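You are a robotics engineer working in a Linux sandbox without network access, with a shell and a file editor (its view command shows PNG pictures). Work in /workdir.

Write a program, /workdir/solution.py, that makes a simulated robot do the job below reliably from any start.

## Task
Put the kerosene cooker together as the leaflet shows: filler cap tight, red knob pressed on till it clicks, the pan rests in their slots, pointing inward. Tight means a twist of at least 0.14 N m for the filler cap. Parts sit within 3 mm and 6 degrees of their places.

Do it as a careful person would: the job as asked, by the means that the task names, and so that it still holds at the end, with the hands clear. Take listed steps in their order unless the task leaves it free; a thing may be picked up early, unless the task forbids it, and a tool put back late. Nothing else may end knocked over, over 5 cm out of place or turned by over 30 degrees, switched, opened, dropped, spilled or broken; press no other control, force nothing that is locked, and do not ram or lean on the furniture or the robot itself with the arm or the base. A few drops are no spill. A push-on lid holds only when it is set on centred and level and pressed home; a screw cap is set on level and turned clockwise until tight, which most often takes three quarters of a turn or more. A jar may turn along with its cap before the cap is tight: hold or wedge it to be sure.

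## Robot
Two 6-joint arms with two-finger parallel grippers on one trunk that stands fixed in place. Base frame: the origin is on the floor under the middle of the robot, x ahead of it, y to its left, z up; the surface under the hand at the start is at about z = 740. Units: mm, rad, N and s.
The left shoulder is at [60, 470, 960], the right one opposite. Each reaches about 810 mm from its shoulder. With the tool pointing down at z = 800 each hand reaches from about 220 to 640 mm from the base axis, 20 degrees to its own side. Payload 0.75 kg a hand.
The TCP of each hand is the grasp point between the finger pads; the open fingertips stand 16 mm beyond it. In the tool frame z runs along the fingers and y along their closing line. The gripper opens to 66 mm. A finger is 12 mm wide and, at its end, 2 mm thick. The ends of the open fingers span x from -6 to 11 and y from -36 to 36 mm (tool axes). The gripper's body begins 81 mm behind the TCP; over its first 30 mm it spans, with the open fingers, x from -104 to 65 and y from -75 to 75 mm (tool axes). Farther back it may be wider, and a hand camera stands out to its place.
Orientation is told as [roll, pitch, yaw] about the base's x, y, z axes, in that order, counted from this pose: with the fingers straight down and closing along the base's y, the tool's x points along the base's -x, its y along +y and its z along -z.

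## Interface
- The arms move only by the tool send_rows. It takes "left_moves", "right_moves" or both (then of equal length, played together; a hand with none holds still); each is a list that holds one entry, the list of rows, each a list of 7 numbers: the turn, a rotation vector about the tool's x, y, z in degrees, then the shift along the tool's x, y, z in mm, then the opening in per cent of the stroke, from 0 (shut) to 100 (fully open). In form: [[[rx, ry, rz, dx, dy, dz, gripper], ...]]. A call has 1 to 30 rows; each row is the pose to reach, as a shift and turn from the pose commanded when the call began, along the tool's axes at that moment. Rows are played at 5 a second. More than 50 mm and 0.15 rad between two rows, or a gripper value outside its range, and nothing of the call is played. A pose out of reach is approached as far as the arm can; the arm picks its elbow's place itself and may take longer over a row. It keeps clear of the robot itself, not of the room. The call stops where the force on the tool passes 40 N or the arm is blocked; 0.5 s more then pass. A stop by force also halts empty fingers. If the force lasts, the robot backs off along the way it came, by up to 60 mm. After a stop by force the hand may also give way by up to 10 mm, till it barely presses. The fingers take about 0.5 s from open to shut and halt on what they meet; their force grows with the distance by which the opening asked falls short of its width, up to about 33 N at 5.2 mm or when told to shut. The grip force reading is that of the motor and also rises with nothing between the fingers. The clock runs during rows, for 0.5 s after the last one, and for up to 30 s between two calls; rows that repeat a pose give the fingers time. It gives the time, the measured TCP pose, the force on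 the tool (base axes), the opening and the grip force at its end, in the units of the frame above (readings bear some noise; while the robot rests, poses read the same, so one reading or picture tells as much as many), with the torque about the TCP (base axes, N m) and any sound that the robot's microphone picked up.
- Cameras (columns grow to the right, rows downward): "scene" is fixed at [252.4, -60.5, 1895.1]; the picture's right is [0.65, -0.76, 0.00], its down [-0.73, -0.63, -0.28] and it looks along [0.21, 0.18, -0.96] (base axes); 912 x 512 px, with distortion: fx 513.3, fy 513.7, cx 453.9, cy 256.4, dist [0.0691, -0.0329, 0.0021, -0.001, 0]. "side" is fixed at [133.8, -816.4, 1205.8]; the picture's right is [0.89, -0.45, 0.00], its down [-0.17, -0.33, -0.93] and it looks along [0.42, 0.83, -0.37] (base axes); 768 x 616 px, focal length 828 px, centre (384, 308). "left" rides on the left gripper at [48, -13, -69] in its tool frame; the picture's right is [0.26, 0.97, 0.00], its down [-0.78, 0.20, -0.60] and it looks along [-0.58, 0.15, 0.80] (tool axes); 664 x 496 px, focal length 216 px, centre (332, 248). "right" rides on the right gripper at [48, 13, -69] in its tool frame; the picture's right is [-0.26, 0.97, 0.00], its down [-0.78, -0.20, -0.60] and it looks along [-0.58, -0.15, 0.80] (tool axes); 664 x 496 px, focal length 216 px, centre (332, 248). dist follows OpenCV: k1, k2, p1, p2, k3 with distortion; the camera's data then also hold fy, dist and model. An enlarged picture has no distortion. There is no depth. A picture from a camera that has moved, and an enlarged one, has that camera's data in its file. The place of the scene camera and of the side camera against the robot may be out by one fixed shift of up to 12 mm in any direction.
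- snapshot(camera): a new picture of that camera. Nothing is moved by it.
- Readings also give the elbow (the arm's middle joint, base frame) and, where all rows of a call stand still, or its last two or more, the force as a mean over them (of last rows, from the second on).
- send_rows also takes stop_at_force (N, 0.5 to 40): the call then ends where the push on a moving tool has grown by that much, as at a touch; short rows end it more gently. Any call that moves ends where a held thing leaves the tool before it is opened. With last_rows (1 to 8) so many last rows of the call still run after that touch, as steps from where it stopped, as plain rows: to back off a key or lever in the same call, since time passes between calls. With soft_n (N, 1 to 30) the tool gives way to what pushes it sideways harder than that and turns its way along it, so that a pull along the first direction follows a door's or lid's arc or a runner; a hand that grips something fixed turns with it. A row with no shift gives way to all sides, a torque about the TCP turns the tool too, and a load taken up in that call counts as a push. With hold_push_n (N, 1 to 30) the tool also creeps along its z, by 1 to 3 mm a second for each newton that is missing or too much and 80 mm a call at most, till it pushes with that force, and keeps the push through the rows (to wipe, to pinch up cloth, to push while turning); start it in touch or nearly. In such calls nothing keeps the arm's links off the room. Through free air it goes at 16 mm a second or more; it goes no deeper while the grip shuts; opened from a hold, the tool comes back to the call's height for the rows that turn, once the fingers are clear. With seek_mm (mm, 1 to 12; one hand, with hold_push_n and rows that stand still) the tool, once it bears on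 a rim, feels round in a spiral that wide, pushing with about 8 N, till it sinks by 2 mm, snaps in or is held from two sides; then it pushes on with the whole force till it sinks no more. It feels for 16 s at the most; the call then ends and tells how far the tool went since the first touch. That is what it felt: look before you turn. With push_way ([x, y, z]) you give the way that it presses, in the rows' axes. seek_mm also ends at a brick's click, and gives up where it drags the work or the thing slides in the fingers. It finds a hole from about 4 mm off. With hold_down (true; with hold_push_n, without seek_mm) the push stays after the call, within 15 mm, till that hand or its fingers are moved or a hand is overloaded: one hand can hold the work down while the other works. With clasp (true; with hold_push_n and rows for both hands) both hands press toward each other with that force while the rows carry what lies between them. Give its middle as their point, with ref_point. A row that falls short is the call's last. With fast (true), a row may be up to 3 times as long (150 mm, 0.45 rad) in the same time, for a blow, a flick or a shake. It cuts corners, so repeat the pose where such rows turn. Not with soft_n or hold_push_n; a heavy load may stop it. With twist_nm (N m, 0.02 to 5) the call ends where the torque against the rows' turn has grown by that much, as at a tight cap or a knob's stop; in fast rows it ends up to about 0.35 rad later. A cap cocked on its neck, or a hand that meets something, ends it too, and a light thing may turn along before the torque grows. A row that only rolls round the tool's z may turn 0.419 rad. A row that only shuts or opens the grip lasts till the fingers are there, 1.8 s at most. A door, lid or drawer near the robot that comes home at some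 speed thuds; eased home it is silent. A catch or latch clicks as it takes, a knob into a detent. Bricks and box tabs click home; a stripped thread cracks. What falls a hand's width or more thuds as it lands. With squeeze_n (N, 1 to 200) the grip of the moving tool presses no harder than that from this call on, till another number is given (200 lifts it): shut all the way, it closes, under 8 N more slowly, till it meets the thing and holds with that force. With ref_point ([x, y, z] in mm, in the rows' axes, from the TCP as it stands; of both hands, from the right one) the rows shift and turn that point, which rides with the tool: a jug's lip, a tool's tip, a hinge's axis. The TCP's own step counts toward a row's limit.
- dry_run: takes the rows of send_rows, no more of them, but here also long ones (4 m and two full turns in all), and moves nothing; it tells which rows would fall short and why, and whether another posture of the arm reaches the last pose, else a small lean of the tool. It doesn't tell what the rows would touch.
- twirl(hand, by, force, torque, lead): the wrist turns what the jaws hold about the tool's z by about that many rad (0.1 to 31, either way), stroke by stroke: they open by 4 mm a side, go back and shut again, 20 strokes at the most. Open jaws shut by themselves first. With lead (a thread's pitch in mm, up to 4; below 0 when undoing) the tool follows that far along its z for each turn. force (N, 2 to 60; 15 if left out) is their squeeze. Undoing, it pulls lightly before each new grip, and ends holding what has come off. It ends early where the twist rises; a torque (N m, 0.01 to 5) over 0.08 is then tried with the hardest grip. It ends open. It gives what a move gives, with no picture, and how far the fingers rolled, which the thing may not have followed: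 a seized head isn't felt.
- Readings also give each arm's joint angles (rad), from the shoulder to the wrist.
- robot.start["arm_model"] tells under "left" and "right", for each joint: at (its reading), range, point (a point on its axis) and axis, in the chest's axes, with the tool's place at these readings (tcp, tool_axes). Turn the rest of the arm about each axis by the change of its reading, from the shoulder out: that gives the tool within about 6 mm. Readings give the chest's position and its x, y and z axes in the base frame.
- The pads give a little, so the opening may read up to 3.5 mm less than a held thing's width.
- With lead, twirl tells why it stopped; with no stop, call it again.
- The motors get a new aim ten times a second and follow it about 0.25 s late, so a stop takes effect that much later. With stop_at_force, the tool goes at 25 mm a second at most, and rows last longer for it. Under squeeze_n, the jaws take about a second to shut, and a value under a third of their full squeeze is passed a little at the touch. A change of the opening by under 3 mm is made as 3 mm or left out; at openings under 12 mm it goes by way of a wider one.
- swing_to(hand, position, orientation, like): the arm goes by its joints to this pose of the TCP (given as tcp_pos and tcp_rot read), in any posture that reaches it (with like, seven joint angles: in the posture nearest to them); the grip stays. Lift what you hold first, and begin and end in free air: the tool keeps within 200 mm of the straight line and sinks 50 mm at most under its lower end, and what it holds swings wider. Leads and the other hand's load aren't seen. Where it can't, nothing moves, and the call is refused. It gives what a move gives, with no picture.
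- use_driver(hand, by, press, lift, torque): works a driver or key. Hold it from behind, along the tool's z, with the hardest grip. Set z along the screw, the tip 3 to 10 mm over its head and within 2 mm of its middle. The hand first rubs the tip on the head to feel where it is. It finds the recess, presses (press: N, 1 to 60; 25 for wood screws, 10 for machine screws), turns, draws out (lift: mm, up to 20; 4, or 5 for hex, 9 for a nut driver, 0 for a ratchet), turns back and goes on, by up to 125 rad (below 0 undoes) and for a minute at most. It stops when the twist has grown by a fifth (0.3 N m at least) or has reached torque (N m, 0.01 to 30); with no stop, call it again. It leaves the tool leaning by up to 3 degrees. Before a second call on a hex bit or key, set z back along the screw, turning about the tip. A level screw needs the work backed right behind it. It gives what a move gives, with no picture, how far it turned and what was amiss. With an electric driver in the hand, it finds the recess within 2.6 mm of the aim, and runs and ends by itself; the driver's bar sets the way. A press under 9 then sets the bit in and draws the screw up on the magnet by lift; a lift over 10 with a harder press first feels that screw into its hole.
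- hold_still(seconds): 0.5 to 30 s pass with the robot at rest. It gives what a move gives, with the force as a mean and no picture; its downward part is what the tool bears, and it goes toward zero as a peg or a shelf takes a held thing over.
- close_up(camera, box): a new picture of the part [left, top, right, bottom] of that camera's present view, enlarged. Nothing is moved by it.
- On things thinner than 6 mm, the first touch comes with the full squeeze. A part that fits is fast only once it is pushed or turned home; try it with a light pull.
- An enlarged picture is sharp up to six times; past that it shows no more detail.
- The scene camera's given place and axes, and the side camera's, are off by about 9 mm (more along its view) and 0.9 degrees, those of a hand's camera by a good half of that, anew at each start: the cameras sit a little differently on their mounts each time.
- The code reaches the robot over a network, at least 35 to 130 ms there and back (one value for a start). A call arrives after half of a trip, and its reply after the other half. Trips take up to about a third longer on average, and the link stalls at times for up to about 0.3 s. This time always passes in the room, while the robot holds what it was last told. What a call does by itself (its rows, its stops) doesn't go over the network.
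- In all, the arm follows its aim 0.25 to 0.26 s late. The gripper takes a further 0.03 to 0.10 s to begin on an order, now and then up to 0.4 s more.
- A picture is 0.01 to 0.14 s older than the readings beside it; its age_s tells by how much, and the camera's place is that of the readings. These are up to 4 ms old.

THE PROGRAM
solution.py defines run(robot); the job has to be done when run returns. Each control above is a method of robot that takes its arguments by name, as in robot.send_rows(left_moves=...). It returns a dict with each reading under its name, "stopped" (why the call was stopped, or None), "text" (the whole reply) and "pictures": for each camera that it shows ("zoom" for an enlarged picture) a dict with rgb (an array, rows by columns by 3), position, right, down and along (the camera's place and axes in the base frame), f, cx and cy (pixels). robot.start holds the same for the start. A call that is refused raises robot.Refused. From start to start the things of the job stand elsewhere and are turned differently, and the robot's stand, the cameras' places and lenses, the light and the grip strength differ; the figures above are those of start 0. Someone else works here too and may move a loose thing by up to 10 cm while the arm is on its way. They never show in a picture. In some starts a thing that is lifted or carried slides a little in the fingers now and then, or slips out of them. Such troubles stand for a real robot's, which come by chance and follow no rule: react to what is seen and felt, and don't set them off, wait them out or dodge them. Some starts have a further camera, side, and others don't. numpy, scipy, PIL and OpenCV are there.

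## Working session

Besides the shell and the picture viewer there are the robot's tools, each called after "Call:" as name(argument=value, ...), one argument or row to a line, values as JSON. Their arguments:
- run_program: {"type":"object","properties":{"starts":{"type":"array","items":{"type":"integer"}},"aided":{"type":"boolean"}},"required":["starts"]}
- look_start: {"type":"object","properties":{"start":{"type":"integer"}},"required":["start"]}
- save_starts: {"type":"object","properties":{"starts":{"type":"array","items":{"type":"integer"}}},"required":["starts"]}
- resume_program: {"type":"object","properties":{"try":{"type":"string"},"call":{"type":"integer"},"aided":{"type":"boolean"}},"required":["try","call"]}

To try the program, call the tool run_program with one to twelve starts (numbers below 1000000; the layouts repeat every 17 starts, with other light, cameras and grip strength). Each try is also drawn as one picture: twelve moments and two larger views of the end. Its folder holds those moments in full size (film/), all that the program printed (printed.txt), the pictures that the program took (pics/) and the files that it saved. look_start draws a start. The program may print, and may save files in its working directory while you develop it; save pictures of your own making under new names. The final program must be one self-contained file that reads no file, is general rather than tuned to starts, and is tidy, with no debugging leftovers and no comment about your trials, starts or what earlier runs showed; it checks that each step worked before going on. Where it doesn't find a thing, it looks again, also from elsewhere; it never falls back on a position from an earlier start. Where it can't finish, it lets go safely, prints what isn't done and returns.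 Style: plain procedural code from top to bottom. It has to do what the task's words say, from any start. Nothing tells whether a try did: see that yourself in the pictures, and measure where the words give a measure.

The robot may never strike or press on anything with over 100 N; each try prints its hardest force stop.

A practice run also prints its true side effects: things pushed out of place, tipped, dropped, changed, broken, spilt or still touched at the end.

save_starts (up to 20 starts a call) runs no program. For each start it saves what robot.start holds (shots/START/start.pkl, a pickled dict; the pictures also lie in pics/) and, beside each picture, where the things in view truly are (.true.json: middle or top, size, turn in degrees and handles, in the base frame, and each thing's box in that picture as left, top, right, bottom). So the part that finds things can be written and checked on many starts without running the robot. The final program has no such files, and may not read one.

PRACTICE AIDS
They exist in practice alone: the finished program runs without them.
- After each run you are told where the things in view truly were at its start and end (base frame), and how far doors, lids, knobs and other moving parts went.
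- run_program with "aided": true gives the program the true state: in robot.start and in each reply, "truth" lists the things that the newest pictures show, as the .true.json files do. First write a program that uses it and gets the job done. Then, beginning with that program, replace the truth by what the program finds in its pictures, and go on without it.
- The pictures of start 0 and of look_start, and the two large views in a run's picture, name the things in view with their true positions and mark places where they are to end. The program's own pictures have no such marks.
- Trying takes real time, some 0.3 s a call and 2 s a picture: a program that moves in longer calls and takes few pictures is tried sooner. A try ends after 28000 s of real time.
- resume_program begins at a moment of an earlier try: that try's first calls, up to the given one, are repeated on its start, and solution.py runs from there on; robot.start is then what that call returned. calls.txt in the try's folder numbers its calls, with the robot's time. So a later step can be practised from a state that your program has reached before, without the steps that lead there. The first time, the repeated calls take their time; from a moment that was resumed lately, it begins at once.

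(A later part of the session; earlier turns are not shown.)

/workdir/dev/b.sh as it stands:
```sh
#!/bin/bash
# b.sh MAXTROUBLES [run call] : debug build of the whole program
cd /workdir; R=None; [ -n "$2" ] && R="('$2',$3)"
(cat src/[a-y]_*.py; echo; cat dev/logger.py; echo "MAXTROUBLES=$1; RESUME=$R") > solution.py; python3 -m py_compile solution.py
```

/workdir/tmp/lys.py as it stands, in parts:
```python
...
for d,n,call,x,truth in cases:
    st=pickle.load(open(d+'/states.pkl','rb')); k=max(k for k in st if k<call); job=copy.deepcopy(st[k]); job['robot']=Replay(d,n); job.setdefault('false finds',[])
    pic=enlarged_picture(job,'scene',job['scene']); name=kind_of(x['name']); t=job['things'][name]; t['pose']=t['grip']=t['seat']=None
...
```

```bash
cd /workdir && cat src/i_mount.py; sed -i "s/k=max(k for k in st if k<call); job/k=max([k for k in st if k<call] or [None]);\n    if k is None: continue\n    job/" tmp/lys.py; timeout 500 python3 tmp/lys.py 2>&1 | tail -40
```

```text
# ---------------------------------------------------------------- mounting
# For some kinds: the height above the seat to which the hand takes the part, and how much higher it may be let go.

LAST_WAY = {"cap": (4.5, 3.6), "knob": (3, 3.6), "ring": (0, 7), "rest": (0, 5.2)}
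ASIDE = ((0, 0), (1.8, 0), (-1.6, 0), (0, 1.5), (0, -1.5))


def insert(job, arm, bearer, seat):
    """Carry the held part to its seat and let it down; where it is held up on a rim, try again a little aside."""
    thing = arm["holds"]
    entries, (stop, drop) = ENTRIES[thing["kind"]], LAST_WAY.get(thing["kind"], (-1, 3.6))
    travel(job, arm, goal_of(arm, bearer, seat, entries[0] + 40), watchful=True)
    look(job, arm, bearer)
    for height in entries[:-1]:
        align(job, arm, bearer, seat, height + 10, 2)
    for back, side in ASIDE:
        aim = shift(*(inv(bearer["pose"]) @ tool_pose(arm))[:2, :2] @ (back + 0.9 * (thing["kind"] == "knob"), side)) @ seat
        align(job, arm, bearer, aim, entries[-1] + 9, 1.6)
        creep(job, arm, goal_of(arm, bearer, aim, stop), working_point(arm), 1.2)
        look(job, arm, bearer)
        above = -miss_of(arm, goal_of(arm, bearer, aim, stop), working_point(arm))[0][2]
        say("\nabove %.1f" % above, tr(job["robot"], thing["kind"].split()[0]) * int(above > 3.6))  # DEBUG
        if above < drop:
            return
    raise Trouble(f"the {thing['name']} does not go down")


def screw_down(job, arm, cap, offset):
    """Turn the cap clockwise, in strokes that keep the hand clear of the posts, till the twist rises twice running."""
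    middle, stops = arm["aim"], 0
    back, forth = np.clip((-0.6, 0.6), *[0.98 * bound[5] - arm["joints"][5] for bound in BOUNDS])
    for stroke in range(32):
        stopped = send(job, arm, between(arm["aim"], middle @ spin(forth), 5), twist_nm=0.2)
        stops = stops + 1 if "torque" in str(stopped) else 0
        say("stroke", stroke, stops, arm["width"])  # DEBUG
        if not holds_firmly(arm, cap):
            raise Trouble("the cap left the fingers")
        if stops == 2:
            return True
        set_opening(job, arm, HOLDS["cap"][2])
        send(job, arm, between(arm["aim"], middle @ spin(back), 5, 0.14))
        put(job, cap, shift(z=-np.clip(cap["seat"][2, 3] - SEATS["cap"][2, 3], 0, (forth - back) / np.pi)) @ cap["pose"])
        if stroke % 2:
            align(job, arm, job["things"]["tank"], offset @ spin(back), 1, 2)
            drive(job, arm, [arm["joints"]])
            middle = arm["aim"] @ spin(-back)
        set_opening(job, arm, 0)
    return False


def press_home(job, arm, knob):
    """Press on the knob's middle with the shut fingertips (their lower edge, if they slant), harder and harder, till it clicks."""
    tip, sag = (2.5 - 5.5 * np.clip(tool_pose(arm)[2, 0] / 0.06, -1, 1), 0, 16), arm["sag"]
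    pose = shift(*moved(knob["pose"], (0, 0, 22))) @ frame(tool_pose(arm)[:3, :3]) @ inv(shift(*tip))
    set_opening(job, arm, 0)
    settle(job, arm, shift(z=12) @ pose, 1.5, tip)
    creep(job, arm, shift(z=3) @ pose, tip, 1.5)
    for force in range(8, 31, 2):
        if "snap" in job["heard"] or norm(miss_of(arm, pose, tip)[0] * (1, 1, 0.8)) > 6.5:
            break
        press(job, arm, pose, tip, force)
        say("press", arm["push"], miss_of(arm, pose, tip)[0])  # DEBUG
    arm["sag"] = sag
    glide(job, arm, lifted(arm, tool_pose(arm), 20), 8)
    set_opening(job, arm, 66)
    return "snap" in job["heard"]


def check_seat(job, arm, thing, leeway):
    """Look at a part that was put on; gives whether it sits as it should, and its step from there, or None if it is not seen."""
    picture = look(job, arm, bearer_of(job, thing), doubtful=with_mounted(job, thing))
    pose = measure(job, arm, picture, thing)
    if pose is None or pose[2, 3] < thing["pose"][2, 3] - 8:
        return False, None
    off = step_of(inv(thing["pose"]) @ pose)
    say("\nSEATED", thing["name"], leeway, off * (57, 57, 57, 1, 1, 1))  # DEBUG
    size = FOOTPRINTS[thing["kind"]]
    limits = leeway * np.array([min(2.3 / size, 0.08), 0.09, 3, 2.3 + size / 70])
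    return ((norm(off[:2]), abs(off[2]), norm(off[3:5]), off[5]) < limits).all(), off


def note_seat(job, thing, right, off):
    """Enter such a finding in the map; tells whether the part sits right."""
    if off is None:
        for lost in with_mounted(job, thing):
            lost["seat"], lost["pose"], lost["done"] = None, None, False
    else:
        put(job, thing, thing["pose"] @ pose_of(off * ((0, 0, 1, 1, 1, 0) if right else 1)))
    return right


def seat_at(job, thing, pose):
    thing["kind"], thing["pose"], thing["seat"] = thing["upright"], pose, inv(job["things"]["tank"]["pose"]) @ pose


def still_sits(job, thing):
    """Go and look at a part on the cooker; a bad finding is dropped if two further views both speak against it."""
    arm, findings = nearest_arm(job, job["things"]["tank"]["pose"][:3, 3]), []
    park_arms(job, but=arm)
    for turn in (0, -0.75, 0.75):
        travel(job, arm, viewpoint(job, arm, thing, turn), 66)
        findings.append(check_seat(job, arm, thing, 1.5))
        if findings[-1][0] == (turn == 0):
            return note_seat(job, thing, *findings[0])
    return note_seat(job, thing, *findings[-1])


def covered(job, name):
    """Whether a later part of the burner, or the ring, is on the cooker."""
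    return any(job["things"][later]["seat"] is not None for later in PARTS[PARTS.index(name) + 1:7])


def review(job):
    """Tell whether the parts that sit loosely on the cooker have all stayed in place, but for those that later ones hide."""
    things, count = job["things"], len(to_do(job))
    for name in PARTS[6 if things["ring"]["done"] else 3 if covered(job, "narrow sleeve") else 2:]:
        things[name]["done"] = things[name]["done"] and still_sits(job, things[name])
    return len(to_do(job)) == count


def mount(job, thing, plan):
    """Pick a part up, put it on, make it fast and check it; a cap that is on its neck already is only tightened."""
    bearer, arm, kind, job["heard"] = bearer_of(job, thing), plan["arm"], thing["kind"], ""
    say("\n==== mount", thing["name"], arm["hand"], "%.1f" % plan["cost"], "tilt %.0f" % np.degrees(np.arccos(min(1, -plan["grip"][2, 2]))))  # DEBUG
    if kind == "cap" and thing["seat"] is not None:
        seat = inv(bearer["pose"]) @ plan["goal"]
        take(job, arm, thing, inv(thing["pose"]) @ plan["goal"] @ plan["grip"])
    else:
        pick_up(job, thing, plan)
        plan = plan_move(job, thing, seats_for(job, thing), ENTRIES[kind][0])
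        if not np.isfinite(plan["cost"]):
            raise Trouble(f"the {thing['name']} sits awry in the fingers")
        seat = inv(bearer["pose"]) @ plan["goal"]
        insert(job, arm, bearer, seat)
        thing["grip"] = arm["holds"] = None
        seat_at(job, thing, shift(z=6 * (kind == "cap")) @ bearer["pose"] @ seat)
    fast = kind != "cap" or screw_down(job, arm, thing, seat @ grip_at("cap", 0, 0, 0))
    release(job, arm, HOLDS[kind][2], kind)
    if kind == "knob":
        fast = press_home(job, arm, thing)
    seat_at(job, thing, bearer["pose"] @ seat)
    thing["done"] = fast
    thing["done"] &= note_seat(job, thing, *check_seat(job, arm, thing, 1))


# ---------------------------------------------------------------- the job

def to_do(job):
    return [job["things"][name] for name in PARTS if not job["things"][name]["done"]]


def make_room(job, thing, seat):
    """Take a part nearer to the arm that serves its seat; if it is hemmed in, take a neighbour away."""
    place = thing["pose"][:3, 3]
    neighbours = [other for other in standing(job, but=[thing, job["things"]["tank"]])
                  if other["seat"] is None and norm(other["pose"][:3, 3] - place) < 130 + FOOTPRINTS[other["kind"]]]
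    for other in [thing] + sorted(neighbours, key=lambda other: norm(other["pose"][:3, 3] - place) - FOOTPRINTS[other["kind"]]):
        inspect(job, other)
        plan = plan_aside(job, other, nearest_arm(job, seat[:3, 3])["shoulder"], 430, [(*place[:2], 110, 0)] * (other is not thing))
        if np.isfinite(plan["cost"]) and norm(plan["goal"][:3, 3] - other["pose"][:3, 3]) > 30:
            return move_part(job, other, plan)
    raise Trouble(f"the {thing['name']} cannot be reached")


def advance(job, thing):
    """Do the next thing that this part needs: uncover its seat, bring the tank within reach, right it, hand it over, or mount it."""
    things, number = job["things"], PARTS.index(thing["name"])
    for later in [things[name] for name in PARTS[:number:-1] if things[name]["seat"] is not None and thing["upright"] != "rest"]:
        later["done"] = False
        move_part(job, later, plan_aside(job, later, nearest_arm(job, later["pose"][:3, 3])["shoulder"], 430))
    if things["ring"]["seat"] is None:
        drag = plan_drag(job, [things[name] for name in PARTS[number:6 if number < 6 else None]])
        if drag:
            return drag_tank(job, drag)
        if thing["kind"] == "ring" and not review(job):
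            return None
    goals = seats_for(job, thing)
    if thing["kind"] == "ring" and job["caution"] < 3 and not rests_in_reach(job, goals[0]):
        job["caution"] += 1
        return None
    inspect(job, thing)
    if thing["kind"] in FALLEN:
        plan = plan_hand_over(job, thing, goals, FALLEN[thing["kind"]][0])
    else:
        plan = plan_move(job, thing, goals, ENTRIES[thing["kind"]][0])
        if np.isfinite(plan["cost"]):
            job["caution"] = job["drags"] = 0
            return mount(job, thing, plan)
    if not np.isfinite(plan["cost"]):
        plan = plan_hand_over(job, thing, goals, thing["kind"])
    if np.isfinite(plan["cost"]):
        return move_part(job, thing, plan)
    job["caution"] = min(job["caution"] + 1, 3)
    return make_room(job, thing, goals[0]) if job["caution"] == 3 else None


def free_hands(job):
    """Stand on the table what the hands still hold, and open them."""
    for arm in job["arms"].values():
        thing, arm["sag"] = arm["holds"], np.zeros(6)
        if thing and holds_firmly(arm, thing):
            move_part(job, thing, plan_aside(job, thing, (tool_pose(arm) @ thing["grip"])[:3, 3], 0))
        elif thing:
            thing["pose"] = thing["grip"] = arm["holds"] = None
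        if arm["opening"] == 0:
            set_opening(job, arm, arm["width"] + 16)


def take_stock(job, thing):
    """Free the hands and find everything anew.

    If this part is not seen on the table, it may be hidden on its seat by later ones, or have fallen onto it;
    failing that, follow up even a faint likeness.
    """
    free_hands(job)
    survey(job)
    search_from_above(job)
    if job["things"]["tank"]["pose"] is None:
        raise Trouble("the tank is not to be found")
    review(job)
    if thing["pose"] is None and thing is to_do(job)[0]:
        for seat in seats_for(job, thing)[:3 if thing["upright"] == "rest" else 1]:
            seat_at(job, thing, shift(z=6 * (thing["upright"] == "cap")) @ seat)
            thing["done"] = (covered(job, thing["name"]) or still_sits(job, thing)) and thing["kind"] not in ("cap", "knob")
            if thing["pose"] is not None:
                return
        park_arms(job)
        suspect(thing)
        find_parts(job, enlarged_picture(job, "scene", job["scene"]), thing["may be"], 0.02)
        thing["patience"] -= 3 if thing["pose"] is not None else 8
        if thing["pose"] is None:
            raise Trouble(f"the {thing['name']} is not to be found")


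def run(robot):
    """Put the parts on in the leaflet's order; after a setback, take stock and go on while the part's patience lasts."""
    robot = Logged(robot)  # DEBUG
    job = {"robot": robot, "scene": None, "heard": "", "caution": 0, "drags": 0, "false finds": [], "mishaps": [],
           "arms": {hand: new_arm(robot.start, hand) for hand in HANDS}, "things": {name: new_thing(name) for name in ("tank",) + PARTS}}
    unsure, setbacks = True, (Trouble, robot.Refused, ValueError)
    if RESUME: job = resumed(robot, *RESUME)  # DEBUG
    while to_do(job) and to_do(job)[0]["patience"] > 0:
        thing = to_do(job)[0]
        thing["patience"] -= 1
        checkpoint(job); robot.save()  # DEBUG
        try:
            if unsure or thing["pose"] is None:
                take_stock(job, thing)
            else:
                advance(job, thing)
            unsure = False
            if not to_do(job):
                review(job)
        except setbacks as trouble:
            print(f"Setback with the {thing['name']}: {trouble}.")
            say("\nTROUBLE", robot.n, trouble)  # DEBUG
            unsure = True
            job["mishaps"] += [tool_pose(arm) for arm in job["arms"].values()]
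            suspect(thing)
            if debug_stop(job): return  # DEBUG
    for finish in (free_hands, park_arms):
        try:
            finish(job)
        except setbacks as trouble:
            print(f"Setback at the end: {trouble}.")
    robot.save()  # DEBUG
    if to_do(job):
        print("Not done:", ", ".join(thing["name"] for thing in to_do(job)))
055_start184 wide sleeve [ 640. -422.] [(np.float64(0.39), 1), (np.float64(0.13), 571), (np.float64(0.06), 577)]
055_start185 wide sleeve [ 638. -473.] [(np.float64(0.36), 2), (np.float64(0.08), 549), (np.float64(0.11), 706)]
055_start186 narrow sleeve [ 403. -529.] [(np.float64(0.46), 9), (np.float64(0.07), 32), (np.float64(0.02), 22)]
055_start187 wide sleeve [ 686. -473.] [(np.float64(0.54), 2), (np.float64(0.05), 17), (np.float64(0.05), 21)]
055_start188 narrow sleeve [ 633. -514.] [(np.float64(0.32), 4), (np.float64(0.08), 721), (np.float64(0.1), 888)]
055_start190 narrow sleeve [ 598. -523.] [(np.float64(0.15), 2), (np.float64(0.04), 27), (np.float64(0.02), 20)]
```

View /workdir/tmp/m.png

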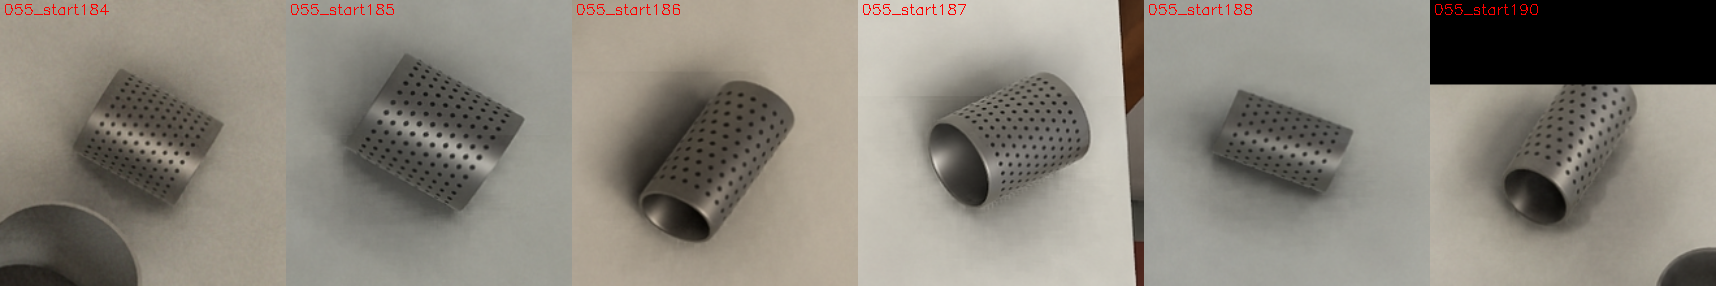

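```bash
cd /workdir && cat src/g_plan.py | sed -n 1,473p
```

```text
# ---------------------------------------------------------------- room to move

def box_points(outline, half_width, pitch=15):
    """Points on the faces of a prism, from its outline in the tool's x and z."""
    ring = np.vstack([np.linspace(a, b, int(norm(np.subtract(a, b)) / pitch) + 1, endpoint=False)
                      for a, b in zip(outline, outline[1:] + outline[:1])])
    return np.array([(x, y, z) for x, z in ring for y in np.linspace(-half_width, half_width, int(2 * half_width / pitch) + 2)])


HAND_POINTS = np.vstack([
    box_points(oblong(-22, 22, -100, -70), 76), box_points(oblong(22, 36, -101, -94), 60),
    box_points(oblong(-26, 24, -215, -100), 24, 20), box_points(oblong(43, 67, -94, -70), 25),
    box_points([(-104, -100), (-26, -112), (-26, -148), (-114, -126)], 31)])
FINGER_POINTS = np.array([(x, y, z) for z, x0, x1, y1 in ((16, -2.4, 7.5, 1.7), (4, -6, 10, 6.6), (-10, -11, 13, 12.4),
                                                           (-25, -15, 16, 18.5), (-44, -23, 31, 28), (-60, -23, 30, 28))
                          for x in (x0, (x0 + x1) / 2, x1) for y in (y1 / 6, y1)])
STAND = 185.0
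COLUMNS = {kind: [(0, 0, FOOTPRINTS[kind], 2 * SHAPES[kind]["middle"][2])] for kind in SHAPES}
COLUMNS["ring"] = [(0, 0, 97, 13)]
COLUMNS["rest"] = [(x, 0, 7, 35) for x in np.linspace(-26, 26, 6)]
COLUMNS["tank"] = [(0, 0, 117, 48), (0, 0, 52, 90), (*NECK, 13, 82), (*PIN, 4, 74), (*PIN, 14, 61), (118, 0, 10, 61)] + [
    (95 * np.cos(a), 95 * np.sin(a), 11, 177) for a in np.radians(POSTS)]


def columns_of(things):
    """Upright columns that cover the things: x, y, radius and the height of the top."""
    columns = [(*moved(thing["pose"], (x, y, 0))[:2], radius, thing["pose"][2, 3] + top + radius * np.sin(lean(thing["pose"])))
               for thing in things for x, y, radius, top in COLUMNS[thing["kind"]]]
    return np.reshape(columns, (-1, 4))


def clearance(arm, tools, opening, columns, carried=np.zeros((0, 3))):
    """For a stack of tool poses, how far hand, forearm and carried points stay from columns, table, leaflet and stand."""
    fingers = np.vstack([(FINGER_POINTS + (0, opening / 2, 0)) * (1, side, 1) for side in (-1, 1)])
    points = np.vstack([fingers, carried, HAND_POINTS]) @ tools[:, :3, :3].transpose(0, 2, 1) + tools[:, None, :3, 3]
    wrists = tools[:, :3, 3] - arm["links"][2] * tools[:, :3, 2]
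    back = unit(arm["shoulder"] - wrists)
    forearm = [wrists + along * back + aside * np.cross(back, UP) - (0, 0, 35 - along / 8)
               for along in range(0, 280, 20) for aside in (-30, -10, 10, 30)]
    x, y, z = np.concatenate([points, np.stack(forearm, 1)], 1).T
    room = np.minimum(off_leaflet(x, y, z), np.maximum(x - STAND, z - 845))
    room[len(fingers):] = np.minimum(room, z - TABLE)[len(fingers):]
    for middle_x, middle_y, radius, top in columns:
        room = np.minimum(room, np.maximum(np.hypot(x - middle_x, y - middle_y) - radius, z - top))
    return room.min(0)


def lifted(arm, pose, height):
    """The pose raised by so much, and leaning toward the shoulder or away from it as little as the joints ask."""
    axis, leans = unit(np.cross(pose[:3, 3] - arm["shoulder"], UP)), np.radians(np.arange(-60, 61, 2))
    poses = np.tile(shift(z=height) @ pose, (len(leans), 1, 1))
    poses[:, :3, :3] = rotation(np.outer(leans, axis)) @ pose[:3, :3]
    joints = true_joints(arm, poses)
    return poses[np.argmin(abs(joints - np.clip(joints, LOWEST, HIGHEST))[:, 1:5].sum(1) + 0.05 * abs(leans))]


def travel(job, arm, goal, opening=None, watchful=False):
    """Go up, across above everything, and down to the goal, with a new opening from the top on.

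    If watchful, a part that has slid on the way up is not taken across.
    """
    start, columns = tool_pose(arm), columns_of(standing(job))
    carried = moved(arm["holds"]["grip"], SHAPES[arm["holds"]["kind"]]["corners"][::3]) if arm["holds"] else np.zeros((0, 3))
    for height in np.arange(max(start[2, 3], goal[2, 3]), 1200, 15):
        first, last = [true_joints(arm, lifted(arm, pose, height - pose[2, 3])) for pose in (start, goal)]
        count = int(abs((last - first) * (16, 12, 12, 8, 8, 8)).max()) + 2
        across = [shift(*arm["errors"][18:21]) @ chain(arm, joints)[6] for joints in np.linspace(first, last, count)]
        fine = np.array([pose for a, b in zip(across, across[1:]) for pose in [a] + between(a, b, 15)])
        if clearance(arm, fine, max(arm["opening"], opening or 0), columns, carried).min() > 28:
            break
    up, down = [[lifted(arm, pose, rise) for rise in np.arange(height - pose[2, 3], 0, -25)[1:]] + [lifted(arm, pose, 0)]
                for pose in (start, goal)]
    for leg in np.array_split([lifted(arm, start, 0)] * (not up[1:]) + up[-2::-1], 2 if watchful and up[2:] else 1):
        drive(job, arm, [reading_for(arm, pose) for pose in leg])
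        if watchful:
            look(job, arm)
            say("slid %.1f" % slid_by(arm["holds"]["kind"], arm["holds"]["grip"]))  # DEBUG
            if slid_by(arm["holds"]["kind"], arm["holds"]["grip"]) > 4:
                raise Trouble(f"the {arm['holds']['name']} slides in the fingers")
    arm["opening"] = opening or arm["opening"]
    drive(job, arm, [reading_for(arm, pose) for pose in across + down])


def park(job, arm):
    """Take the arm out of the other's way and out of the scene camera's view."""
    side = np.sign(arm["shoulder"][1])
    goal = shift(300, 660 * side, 1070) @ spin(0.67 * side) @ spin(np.pi, (0, 1, 0))
    if norm(tool_pose(arm)[:3, 3] - goal[:3, 3]) > 60:
        travel(job, arm, goal)


def park_arms(job, but=None):
    for arm in job["arms"].values():
        if arm is not but:
            park(job, arm)


def nearest_arm(job, place):
    return min(job["arms"].values(), key=lambda arm: norm(arm["shoulder"] - place))


def viewpoint(job, arm, thing, turn, least=90):
    """The lowest pose of the tool, turned aside by so much, from which its camera has a free view of a thing."""
    middle = moved(thing["pose"], SHAPES[thing["kind"]]["middle"])
    away = middle - arm["shoulder"]
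    place = middle - unit(away * (1, 1, 0)) * max(norm(away[:2]) - 700, 0)
    beside = shift(*place) @ spin(np.angle(flat(away)) + turn) @ shift(-35) @ spin(np.pi, (0, 1, 0))
    for height in range(least, 270, 20):
        tool = lifted(arm, beside, height)
        view = arm["mount"] @ inv(tool)
        sight = moved(view, [middle])
        if (cast(bodies_of(standing(job, but=[thing]), view), unit(sight))[0][0] > norm(sight)
                and clearance(arm, tool[None], 66, columns_of(standing(job)))[0] > 25):
            break
    return tool


def guesses_for(thing):
    """The ways in which a part may lie where it was found: kind, pose, and how loosely that holds. The ring may lean on something."""
    if thing["kind"] == "ring":
        return [("ring", thing["pose"], spread(4, 6))]
    return [(kind, thing["pose"] @ spin(np.radians(angle)), spread((0, 0, 12 * (kind in OBLONG)), (7, 7, 1.5)))
            for kind in thing["may be"] for angle in range(0, 360, 30 if kind in OBLONG else 360)]


def inspect(job, thing):
    """Where it is in doubt how a part lies on the table, look from two sides; the guess that explains most edges wins."""
    if thing["seat"] is not None or not thing["in doubt"]:
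        return
    arm, guesses, gains, fits = nearest_arm(job, thing["pose"][:3, 3]), guesses_for(thing), 0, []
    park_arms(job, but=arm)
    for turn in (-0.75, 0.75):
        travel(job, arm, viewpoint(job, arm, thing, turn, 170 if thing["kind"] == "ring" else 90), 66)
        picture, view = look(job, arm, doubtful=[thing]), view_of(arm)
        others = finger_bodies(arm) + bodies_of(standing(job, but=[thing]), view)
        fits.append([fit(picture, [(SHAPES[kind], view @ pose)], others, view @ pose, prior) for kind, pose, prior in guesses])
        gains += np.array([result["length"].sum() * (result["score"] - 0.4) for result in fits[-1]])
    kind, pose, _ = guesses[gains.argmax()]
    best = max((results[gains.argmax()] for results in fits), key=lambda result: result["score"] * result["length"].sum())
    say("\nINSPECT", thing["name"], kind, "%.2f" % best["score"], best["step"] * (57, 57, 57, 1, 1, 1), "lean %.0f" % np.degrees(lean(pose @ pose_of(best["step"]))), [(guesses[i][0], int(i), round(gains[i])) for i in np.argsort(-gains)[:4]])  # DEBUG
    if best["score"] < 0.37:
        job["false finds"].append(pose[:2, 3])
        thing["pose"] = None
        raise Trouble(f"the {thing['name']} is not where it seemed to be")
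    thing["kind"], thing["may be"], thing["in doubt"] = kind, [kind], False
    thing["pose"] = pose @ pose_of(best["step"] * (1, 1, 1, 1, 1, kind == "ring"))


def survey(job):
    """Find anew every thing that is in no hand, with the scene camera."""
    park_arms(job)
    picture = enlarged_picture(job, "scene", job["scene"])
    known = [(thing, thing["pose"]) for thing in standing(job) if thing["kind"] != "tank" and thing["seat"] is None]
    tank = job["things"]["tank"]["pose"]
    for thing in job["things"].values():
        thing["pose"] = None
    find_top(job, picture)
    find_tank(job, picture, tank)
    for thing, pose in known:
        if judge(job, picture, model_of(job, thing), pose, spread((0, 0, 1), (2, 2, 0)))[0] > 0.25:
            thing["pose"] = pose
    for thing in missing_parts(job) if job["scene"] is not None else ():
        suspect(thing)
        if thing["kind"] == "ring":
            find_fallen_ring(job, picture)
    find_missing(job, picture, tank)
    job["scene"] = picture["view"]


def search_from_above(job):
    """Sweep the table with the hand cameras till every thing is found, and the fingers have shown well against it."""
    for arm in job["arms"].values():
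        side = np.sign(arm["shoulder"][1])
        for x, y, yaw in ((400, 380, 0.2), (290, 330, 0.3), (450, 170, 0.5), (260, 100, 0.6)):
            lacking = missing_parts(job) or job["things"]["tank"]["pose"] is None
            if lacking or arm["fitted"] < WELL_FITTED:
                travel(job, arm, shift(x, side * y, 1000) @ spin(-side * yaw) @ spin(np.pi, (0, 1, 0)), 44)
                look(job, arm)
            if lacking:
                find_missing(job, dict(enlarged_picture(job, arm["hand"], view_of(arm)), fingers=finger_bodies(arm)))
        park(job, arm)


# ---------------------------------------------------------------- choosing grips and routes
# For each kind: the point between the pads in the part's frame, the width there, and the opening to come and go with.

HOLDS = {"cap": ((0, 0, 11), 34, 50), "knob": ((0, 0, 14), 22, 38), "narrow sleeve": ((0, 0, 55), 40, 58),
         "spreader": ((0, 0, 18.5), 13, 32), "wide sleeve": ((0, 0, 51), 58, 66), "drum": ((0, 46.6, 64), 3, 17),
         "ring": ((0, 70, 7.5), 48, 64), "rest": ((6, 0, 22), 10, 40), "tank": ((95, 0, 135), 17.6, 40),
         "lying cap": ((2, 0, 17), 34, 50), "upturned cap": ((0, 0, 10.5), 34, 50), "lying knob": ((2, 0, 10.5), 21, 38),
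         "upturned knob": ((0, 0, 11), 21, 38), "lying narrow sleeve": ((15, 0, 20), 40, 58), "lying wide sleeve": ((14, 0, 29), 58, 66),
         "lying drum": ((29, 46.4, 44), 3, 20), "upended rest": ((2, 0, 25), 10, 34), "left-side rest": ((-9, 0, 9), 35, 52),
         "right-side rest": ((-9, 0, 9), 35, 52)}

# For each kind: its seat on what bears it, and the heights above that seat at which it meets something on its way in.
SEATS = {"cap": shift(*NECK, 72), "knob": shift(*PIN, 62), "narrow sleeve": shift(z=79), "spreader": shift(z=68),
         "wide sleeve": shift(z=79), "drum": shift(z=79), "ring": shift(z=165), "rest": shift(59, 0, 4)}
ENTRIES = {"cap": (10,), "knob": (12,), "narrow sleeve": (11,), "spreader": (7,), "wide sleeve": (92, 7), "drum": (92, 7),
           "ring": (12,), "rest": (14,)}
MARGINS = np.array([0.1, 0.05, 0.12, 0.1, 0.1, 0.15])


def grip_at(kind, place, flip, tilt):
    """The tool's pose in the part's frame: at a place round it, turned, and tilted about the closing line."""
    pads = (1.2, 0, 11) if kind == "cap" else PADS
    return spin(place) @ shift(*HOLDS[kind][0]) @ spin(flip) @ spin(np.pi + tilt, (0, 1, 0)) @ inv(shift(*pads))


def grips_for(kind):
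    limit = {"ring": 24, "drum": 40, "tank": 40}.get(kind, 56 if kind in FALLEN else 48)
    tilts, places = np.radians(range(-limit, limit + 1, 8)), np.radians({"ring": range(0, 120, 10), "tank": POSTS}.get(kind, [0]))
    flips = (0, np.pi) if kind in (*NOT_ROUND, *FALLEN, "drum") else (0,)
    grips = np.array([grip_at(kind, place, flip, tilt) for place in places for flip in flips for tilt in tilts])
    return grips[grips[:, 0, 2] < -0.7] if kind == "lying drum" else grips


def same_poses(kind, pose):
    """The poses at which the part looks as it does at this one."""
    step = 120 if kind == "ring" else 15 if kind not in OBLONG else 180 if kind.endswith(("sleeve", "drum")) else 360
    return np.array([pose @ spin(np.radians(angle)) for angle in range(0, 360, step)])


def starts_for(job, thing):
    """The poses in which a part may be taken, with their costs.

    A lying round part looks the same when rolled, as far as the lower finger stays off the table;
    a rest turns and tips between fingers that close on it askew.
    """
    kind, poses = thing["kind"], same_poses(thing["kind"], thing["pose"])
    if kind.startswith("lying"):
        middle = shift(*SHAPES[kind]["middle"])
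        rolls = np.linspace(-1, 1, 7) * np.arcsin(min((middle[2, 3] - 9) / (HOLDS[kind][2] / 2 + 1), 0.5 if kind == "lying drum" else 1))
        starts = [pose @ middle @ spin(roll, (1, 0, 0)) @ inv(middle) for pose in poses for roll in rolls]
        return np.array(starts), np.tile(8 * abs(rolls), len(poses))[:, None]
    if kind != "rest" or thing["seat"] is not None:
        return poses, 0.0
    middle, tips = shift(*HOLDS["rest"][0]), (0, -15, 15, -30, 30) if job["caution"] > 1 else (0,)
    skews = np.radians([(turn, tip) for turn in (0, -15, 15, -30, 30, -42, 42) for tip in tips if np.hypot(turn, tip) < 45])
    starts = [thing["pose"] @ middle @ spin(turn) @ spin(tip, (1, 0, 0)) @ inv(middle) for turn, tip in skews]
    return np.array(starts), abs(skews) @ [[4], [10]]


def slots_of(ring):
    return np.array([ring @ spin(angle) @ SEATS["rest"] for angle in np.radians(SLOTS)])


def seats_for(job, thing):
    """The poses at which the part may be put on."""
    things, kind, base = job["things"], thing["upright"], bearer_of(job, thing)["pose"]
    if kind == "cap":
        return base @ np.array([SEATS[kind], SEATS[kind] @ spin(np.pi)])
    if kind == "rest":
        taken = [other["pose"] for other in things.values() if other["kind"] == kind and other["done"]]
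        return np.array([slot for slot in slots_of(base) if all(norm(slot - pose) > 30 for pose in taken)])
    return same_poses(kind, (things["narrow sleeve"]["pose"] if kind == "spreader" else base) @ SEATS[kind])


def rise_of(kind):
    """How far the hand has to rise from its grip till the fingertips are above the part."""
    return 2 * SHAPES[kind]["middle"][2] - HOLDS[kind][0][2] + 7


def grip_costs(job, arm, thing, poses, grips, entry=0):
    """For each pose of a part and each grip, how awkward it is to work there; infinite where it cannot be done.

    A pose of the hand counts as the more awkward, the more often a setback has come again near it.
    """
    kind, tools = thing["kind"], (poses[:, None] @ grips).reshape(-1, 4, 4)
    joints = np.stack([true_joints(arm, shift(z=height) @ tools) for height in (0, max(rise_of(kind), entry) + 12)])
    joints[..., 5] -= arm["errors"][5]
    spare = np.minimum(joints - LOWEST, HIGHEST - joints).min(0)
    tilt = np.arccos(np.clip(-tools[:, 2, 2], -1, 1))
    leeway, stretch = (spare / MARGINS).min(1), job["caution"] if thing["grip"] is None else 4
    costs = 2 * tilt + 0.1 * abs(joints[0, :, 5]) + 4 * np.maximum(0.47 - spare[:, 2], 0) + 3 * np.maximum(1 - leeway, 0)
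    repeats = sum(np.exp(-(((tools - pose)[:, :3] * (2, 2, 2, 0.01)) ** 2).sum((1, 2))) for pose in job["mishaps"])
    costs += 3 * np.maximum(repeats - 1, 0)
    steepest = 0.1 if entry and kind == "cap" else 0.6 if kind == "drum" and stretch < 3 else 1
    costs[(leeway < 1 - stretch / 3) | (tilt > steepest)] = np.inf
    fine, columns = np.flatnonzero(np.isfinite(costs)), columns_of(standing(job, but=with_mounted(job, thing)))
    for some in np.array_split(fine, len(fine) // 200 + 1) if len(fine) else ():
        room = clearance(arm, tools[some], HOLDS[kind][2], columns)
        costs[some] += np.where(room > 2 - 0.6 * stretch, 10 / (np.maximum(room, 0) + 2), np.inf)
    return costs.reshape(len(poses), len(grips))


def plan_move(job, thing, goals, entry=0, extra=0.0):
    """The cheapest way to take a part to one of the goals, which may have extra costs."""
    plans = []
    for arm in job["arms"].values():
        if thing["grip"] is None:
            grips, (starts, skewed) = grips_for(thing["kind"]), starts_for(job, thing)
            taking = grip_costs(job, arm, thing, starts, grips) + skewed
        else:
            grips, starts = inv(thing["grip"])[None], [None]
            taking = np.array([[0 if arm["holds"] is thing else np.inf]])
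        usable = np.flatnonzero(np.isfinite(taking.min(0)))
        if len(usable) and len(goals):
            costs = taking.min(0)[usable] + grip_costs(job, arm, thing, goals, grips[usable], entry) + np.reshape(extra, (-1, 1))
            goal, grip = np.unravel_index(costs.argmin(), costs.shape)
            plans.append({"cost": costs.min(), "arm": arm, "start": starts[taking[:, usable[grip]].argmin()],
                          "grip": grips[usable[grip]], "goal": goals[goal]})
    return min(plans, key=lambda plan: plan["cost"], default={"cost": np.inf})


def supposing(job, name, pose):
    """The job as it would be with one thing at another pose."""
    return dict(job, things={**job["things"], name: dict(job["things"][name], pose=pose)})


def far_off(job, thing):
    """Whether a part lies so far away that no hand takes it with ease."""
    arm, (starts, _) = nearest_arm(job, thing["pose"][:3, 3]), starts_for(job, thing)
    return (norm(thing["pose"][:2, 3] - arm["shoulder"][:2]) > 600
            and np.isinf(grip_costs(job, arm, thing, starts, grips_for(thing["kind"]))).all())


def rests_in_reach(job, ring):
    """Whether every pan rest can be taken to every slot of a ring at this pose, if need be from hand to hand."""
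    job = supposing(job, "ring", ring)
    return all(np.isfinite(plan_move(job, rest, slot, ENTRIES["rest"][0])["cost"])
               or np.isfinite(plan_hand_over(job, rest, slot, "rest")["cost"])
               for rest in standing(job) if rest["kind"] == "rest" for slot in slots_of(ring)[:, None])


def free_spots(job, thing, avoid=()):
    """Poses on the table, twelve at each place, where the part is clear of all things and of the columns to avoid."""
    grid = table_grid()[32:-32:12, ::10].reshape(-1, 3)
    size, room = FOOTPRINTS[thing["kind"]], off_leaflet(*grid.T)
    for x, y, radius, _ in [*columns_of(standing(job, but=[thing])), *avoid]:
        room = np.minimum(room, norm(grid[:, :2] - (x, y), axis=1) - radius)
    near = np.min([norm(grid[:, :2] - arm["shoulder"][:2], axis=1) for arm in job["arms"].values()], 0) < 620
    places = grid[near & (room > size + 28) & (inside_top(job, grid) > max(size + 8, 45)), :2]
    return np.reshape([on_table(*place, yaw) for place in places for yaw in np.radians(range(0, 360, 30))], (-1, 4, 4))


def plan_hand_over(job, thing, goals, kind):
    """The cheapest way to set a part down, as it lies or turned into the given kind, where a hand can take it anew.

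    That next grip is to serve for the goals, or else to slant enough for another quarter turn.
    """
    then = thing if kind == thing["kind"] else dict(thing, kind=kind)
    spots = free_spots(job, then)
    grips, onward = grips_for(kind), np.full(len(spots), np.inf)
    for arm in job["arms"].values():
        leaving = (np.where(grips[:, 0, 2] < -0.6, 0, np.inf) if kind in FALLEN
                   else grip_costs(job, arm, then, goals, grips, ENTRIES[kind][0]).min(0))
        if then is not thing and kind not in FALLEN:
            leaving = np.minimum(leaving, 6)
        usable = np.isfinite(leaving)
        if usable.any() and len(spots):
            onward = np.minimum(onward, (grip_costs(job, arm, then, spots, grips[usable]) + leaving[usable]).min(1))
    if kind not in NOT_ROUND:
        onward = np.repeat(onward.reshape(-1, 12).min(1), 12)
    if then is not thing:
        spots = spots @ inv(SHAPES[thing["kind"]]["tip"])
    return plan_move(job, thing, spots[np.isfinite(onward)], extra=onward[np.isfinite(onward)])


def plan_aside(job, thing, place, distance, avoid=()):
    """The cheapest way to set a part down on a free spot at about this distance from a place."""
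    spots = free_spots(job, thing, avoid)
    extra = abs(norm(spots[:, :2, 3] - place[:2], axis=1) - distance) / 80
    near = extra < extra.min(initial=9) + 3
    return plan_move(job, thing, spots[near], extra=extra[near])


# ---------------------------------------------------------------- choosing where the tank is to stand
# Here places and directions on the table are complex numbers.

TRAIL = 190.0
EASY_REACH = {"cap": 520, "knob": 560, "ring": 530, "rest": 505}


def flat(point):
    return point[0] + 1j * point[1]


def stance_of(pose):
    return flat(pose[:, 3]), flat(pose[:, 0])


def towed(middle, facing, post, way):
    """Where the tank ends when the post at this angle is drawn along a straight way; it trails behind like a cart."""
    out = facing * np.exp(1j * post)
    off = np.angle(out * np.conj(way))
    turn = np.exp(1j * (2 * np.arctan(np.tan(off / 2) * np.exp(-abs(way) / TRAIL)) - off))
    return middle + way + HOLDS["tank"][0][0] * out * (1 - turn), facing * turn


def towed_pose(pose, post, way):
    middle, facing = towed(*stance_of(pose), post, way)
    return on_table(middle.real, middle.imag, np.angle(facing))


def strain(job, parts, middle, facing):
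    """How hard it is to put these parts on a tank that stands so; a drag counts about 1.

    With caution, the seats are to be nearer, and the tank is to leave more room for the hand that takes the first part.
    """
    place, caution = parts[0]["pose"][:3, 3], job["caution"]
    hand = flat(place + 60 * unit(nearest_arm(job, place)["shoulder"] - place))
    total = caution * (parts[0]["seat"] is None) * np.maximum(270 - abs(middle - hand), 0) / 60
    for thing in parts:
        kind, costs = thing["upright"], []
        seat = middle + facing * {"cap": flat(NECK), "knob": flat(PIN)}.get(kind, 0)
        for arm in job["arms"].values():
            shoulder = flat(arm["shoulder"])
            away = thing["pose"] is not None and abs(flat(thing["pose"][:, 3]) - shoulder) > (570 if kind == "cap" else 660)
            beyond = np.maximum(abs(seat - shoulder) - EASY_REACH.get(kind, 560) + 25 * caution, 0)
            handing = (20 if kind == "ring" else 2.5) * (1 + 2 * caution)
            costs.append((beyond / 35) ** 3 * (1 if kind in ("cap", "knob") else 0.4) + away * handing)
        total = total + np.min(costs, 0) + np.maximum(STAND + 55 + 10 * caution - seat.real, 0) / 10
    return total


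def drags_from(job, middle, facing, loose):
    """All drags from this stance: post, way, stance reached, cost, and which of the loose things are in the way."""
    post, off, length = [grid.ravel() for grid in np.meshgrid(np.radians(POSTS), np.radians(range(-120, 121, 20)), range(40, 290, 30))]
    way = length * facing * np.exp(1j * (post + off))
    middles, facings = towed(middle, facing, post, way * np.linspace(0, 1, 7)[:, None])
    wrists = middles[::3] + facings[::3] * np.exp(1j * post) * np.reshape((95, 140, 185), (3, 1, 1))
    spans = np.array([abs(wrists - flat(arm["shoulder"])) for arm in job["arms"].values()])
    overhang = np.maximum(117 - inside_top(job, np.stack([middles[-1].real, middles[-1].imag], -1)), 0)
    fine = ((spans > 270) & (spans < 550 + 12 * job["caution"])).all(2).any((0, 1))
    fine &= (overhang <= 35 * job["things"]["knob"]["done"]) & (middles[-1].real < 590)
    middles, facings, length = middles[:, fine, None], facings[:, fine, None], length[fine]
    spots, sizes = np.array([flat(thing["pose"][:, 3]) for thing in loose]), [FOOTPRINTS[thing["kind"]] for thing in loose]
    gaps = np.minimum(abs(middles - spots) - 117, abs(middles + facings * PIN[0] - spots) - 12) - sizes
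    in_way = gaps[1:].min(0) < np.minimum(14 + length[:, None] / 15, gaps[0] - 1)
    costs = 0.7 + length / 300 + (off[fine] / 2) ** 2 + overhang[fine] / 12
    return post[fine], way[fine], middles[-1, :, 0], facings[-1, :, 0], costs, in_way


def grip_for_drag(job, post, way):
    """The arm and the grip on this post that serve best all along the way, and the poses that the tank passes."""
    tank = job["things"]["tank"]
    passed = np.array([towed_pose(tank["pose"], post, way * part) for part in np.linspace(0, 1, 9)])
    grips = np.split(grips_for("tank"), 3)[np.argmin(abs(np.radians(POSTS) - post))]
    costs = np.array([grip_costs(job, arm, tank, passed[::4], grips).sum(0) for arm in job["arms"].values()])
    hand, grip = np.unravel_index(costs.argmin(), costs.shape)
    return {"cost": costs.min(), "arm": job["arms"][HANDS[hand]], "grip": grips[grip], "post": post, "way": way, "passed": passed}


def plan_drag(job, parts):
    """The first of the drags that bring the tank within reach for these parts at the least cost; None where it is best left.

    The more drags there have been in a row, the more one has to gain.
    """
    tank = job["things"]["tank"]
    loose = standing(job, but=with_mounted(job, tank))
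    tolls = np.array([thing["toll"] for thing in loose])
    queue, cheapest = [(0, 0, *stance_of(tank["pose"]), np.zeros(len(loose), bool), None)], {}
    best, best_drag, count = strain(job, parts, *stance_of(tank["pose"])) - 0.6 - 0.15 * job["drags"] ** 2, None, 0
    x, y, yaw = np.mgrid[330:590:10, -300:300:10, 0:360:10]
    least = strain(job, parts, x + 1j * y, np.exp(1j * np.radians(yaw))).min()
    while queue and queue[0][0] + least < best:
        cost, _, middle, facing, cleared, first = heappop(queue)
        total = cost + strain(job, parts, middle, facing)
        if first and total < best and np.isfinite(grip_for_drag(job, *first[:2])["cost"]):
            best, best_drag = total, first
        posts, ways, middles, facings, costs, in_way = drags_from(job, middle, facing, loose)
        costs = cost + costs + (in_way & ~cleared) @ tolls
        for i in np.flatnonzero(costs + least < best):
            cell = (middles[i].real // 30, middles[i].imag // 30, np.angle(facings[i]) // 0.3)
            if costs[i] < cheapest.get(cell, np.inf) - 0.1:
                cheapest[cell], count = costs[i], count + 1
                heappush(queue, (costs[i], count, middles[i], facings[i], cleared | in_way[i], first or (posts[i], ways[i], in_way[i])))
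    say("\ndrag total %.1f" % best, count)  # DEBUG
    if best_drag is None:
        return None
    return dict(grip_for_drag(job, *best_drag[:2]), blockers=[thing for thing, hit in zip(loose, best_drag[2]) if hit])
```

```bash
cd /workdir && dev/b.sh 7 && df -h /workdir | tail -1
```

```text
/dev/vda        252G   26G   56G  33% /
```

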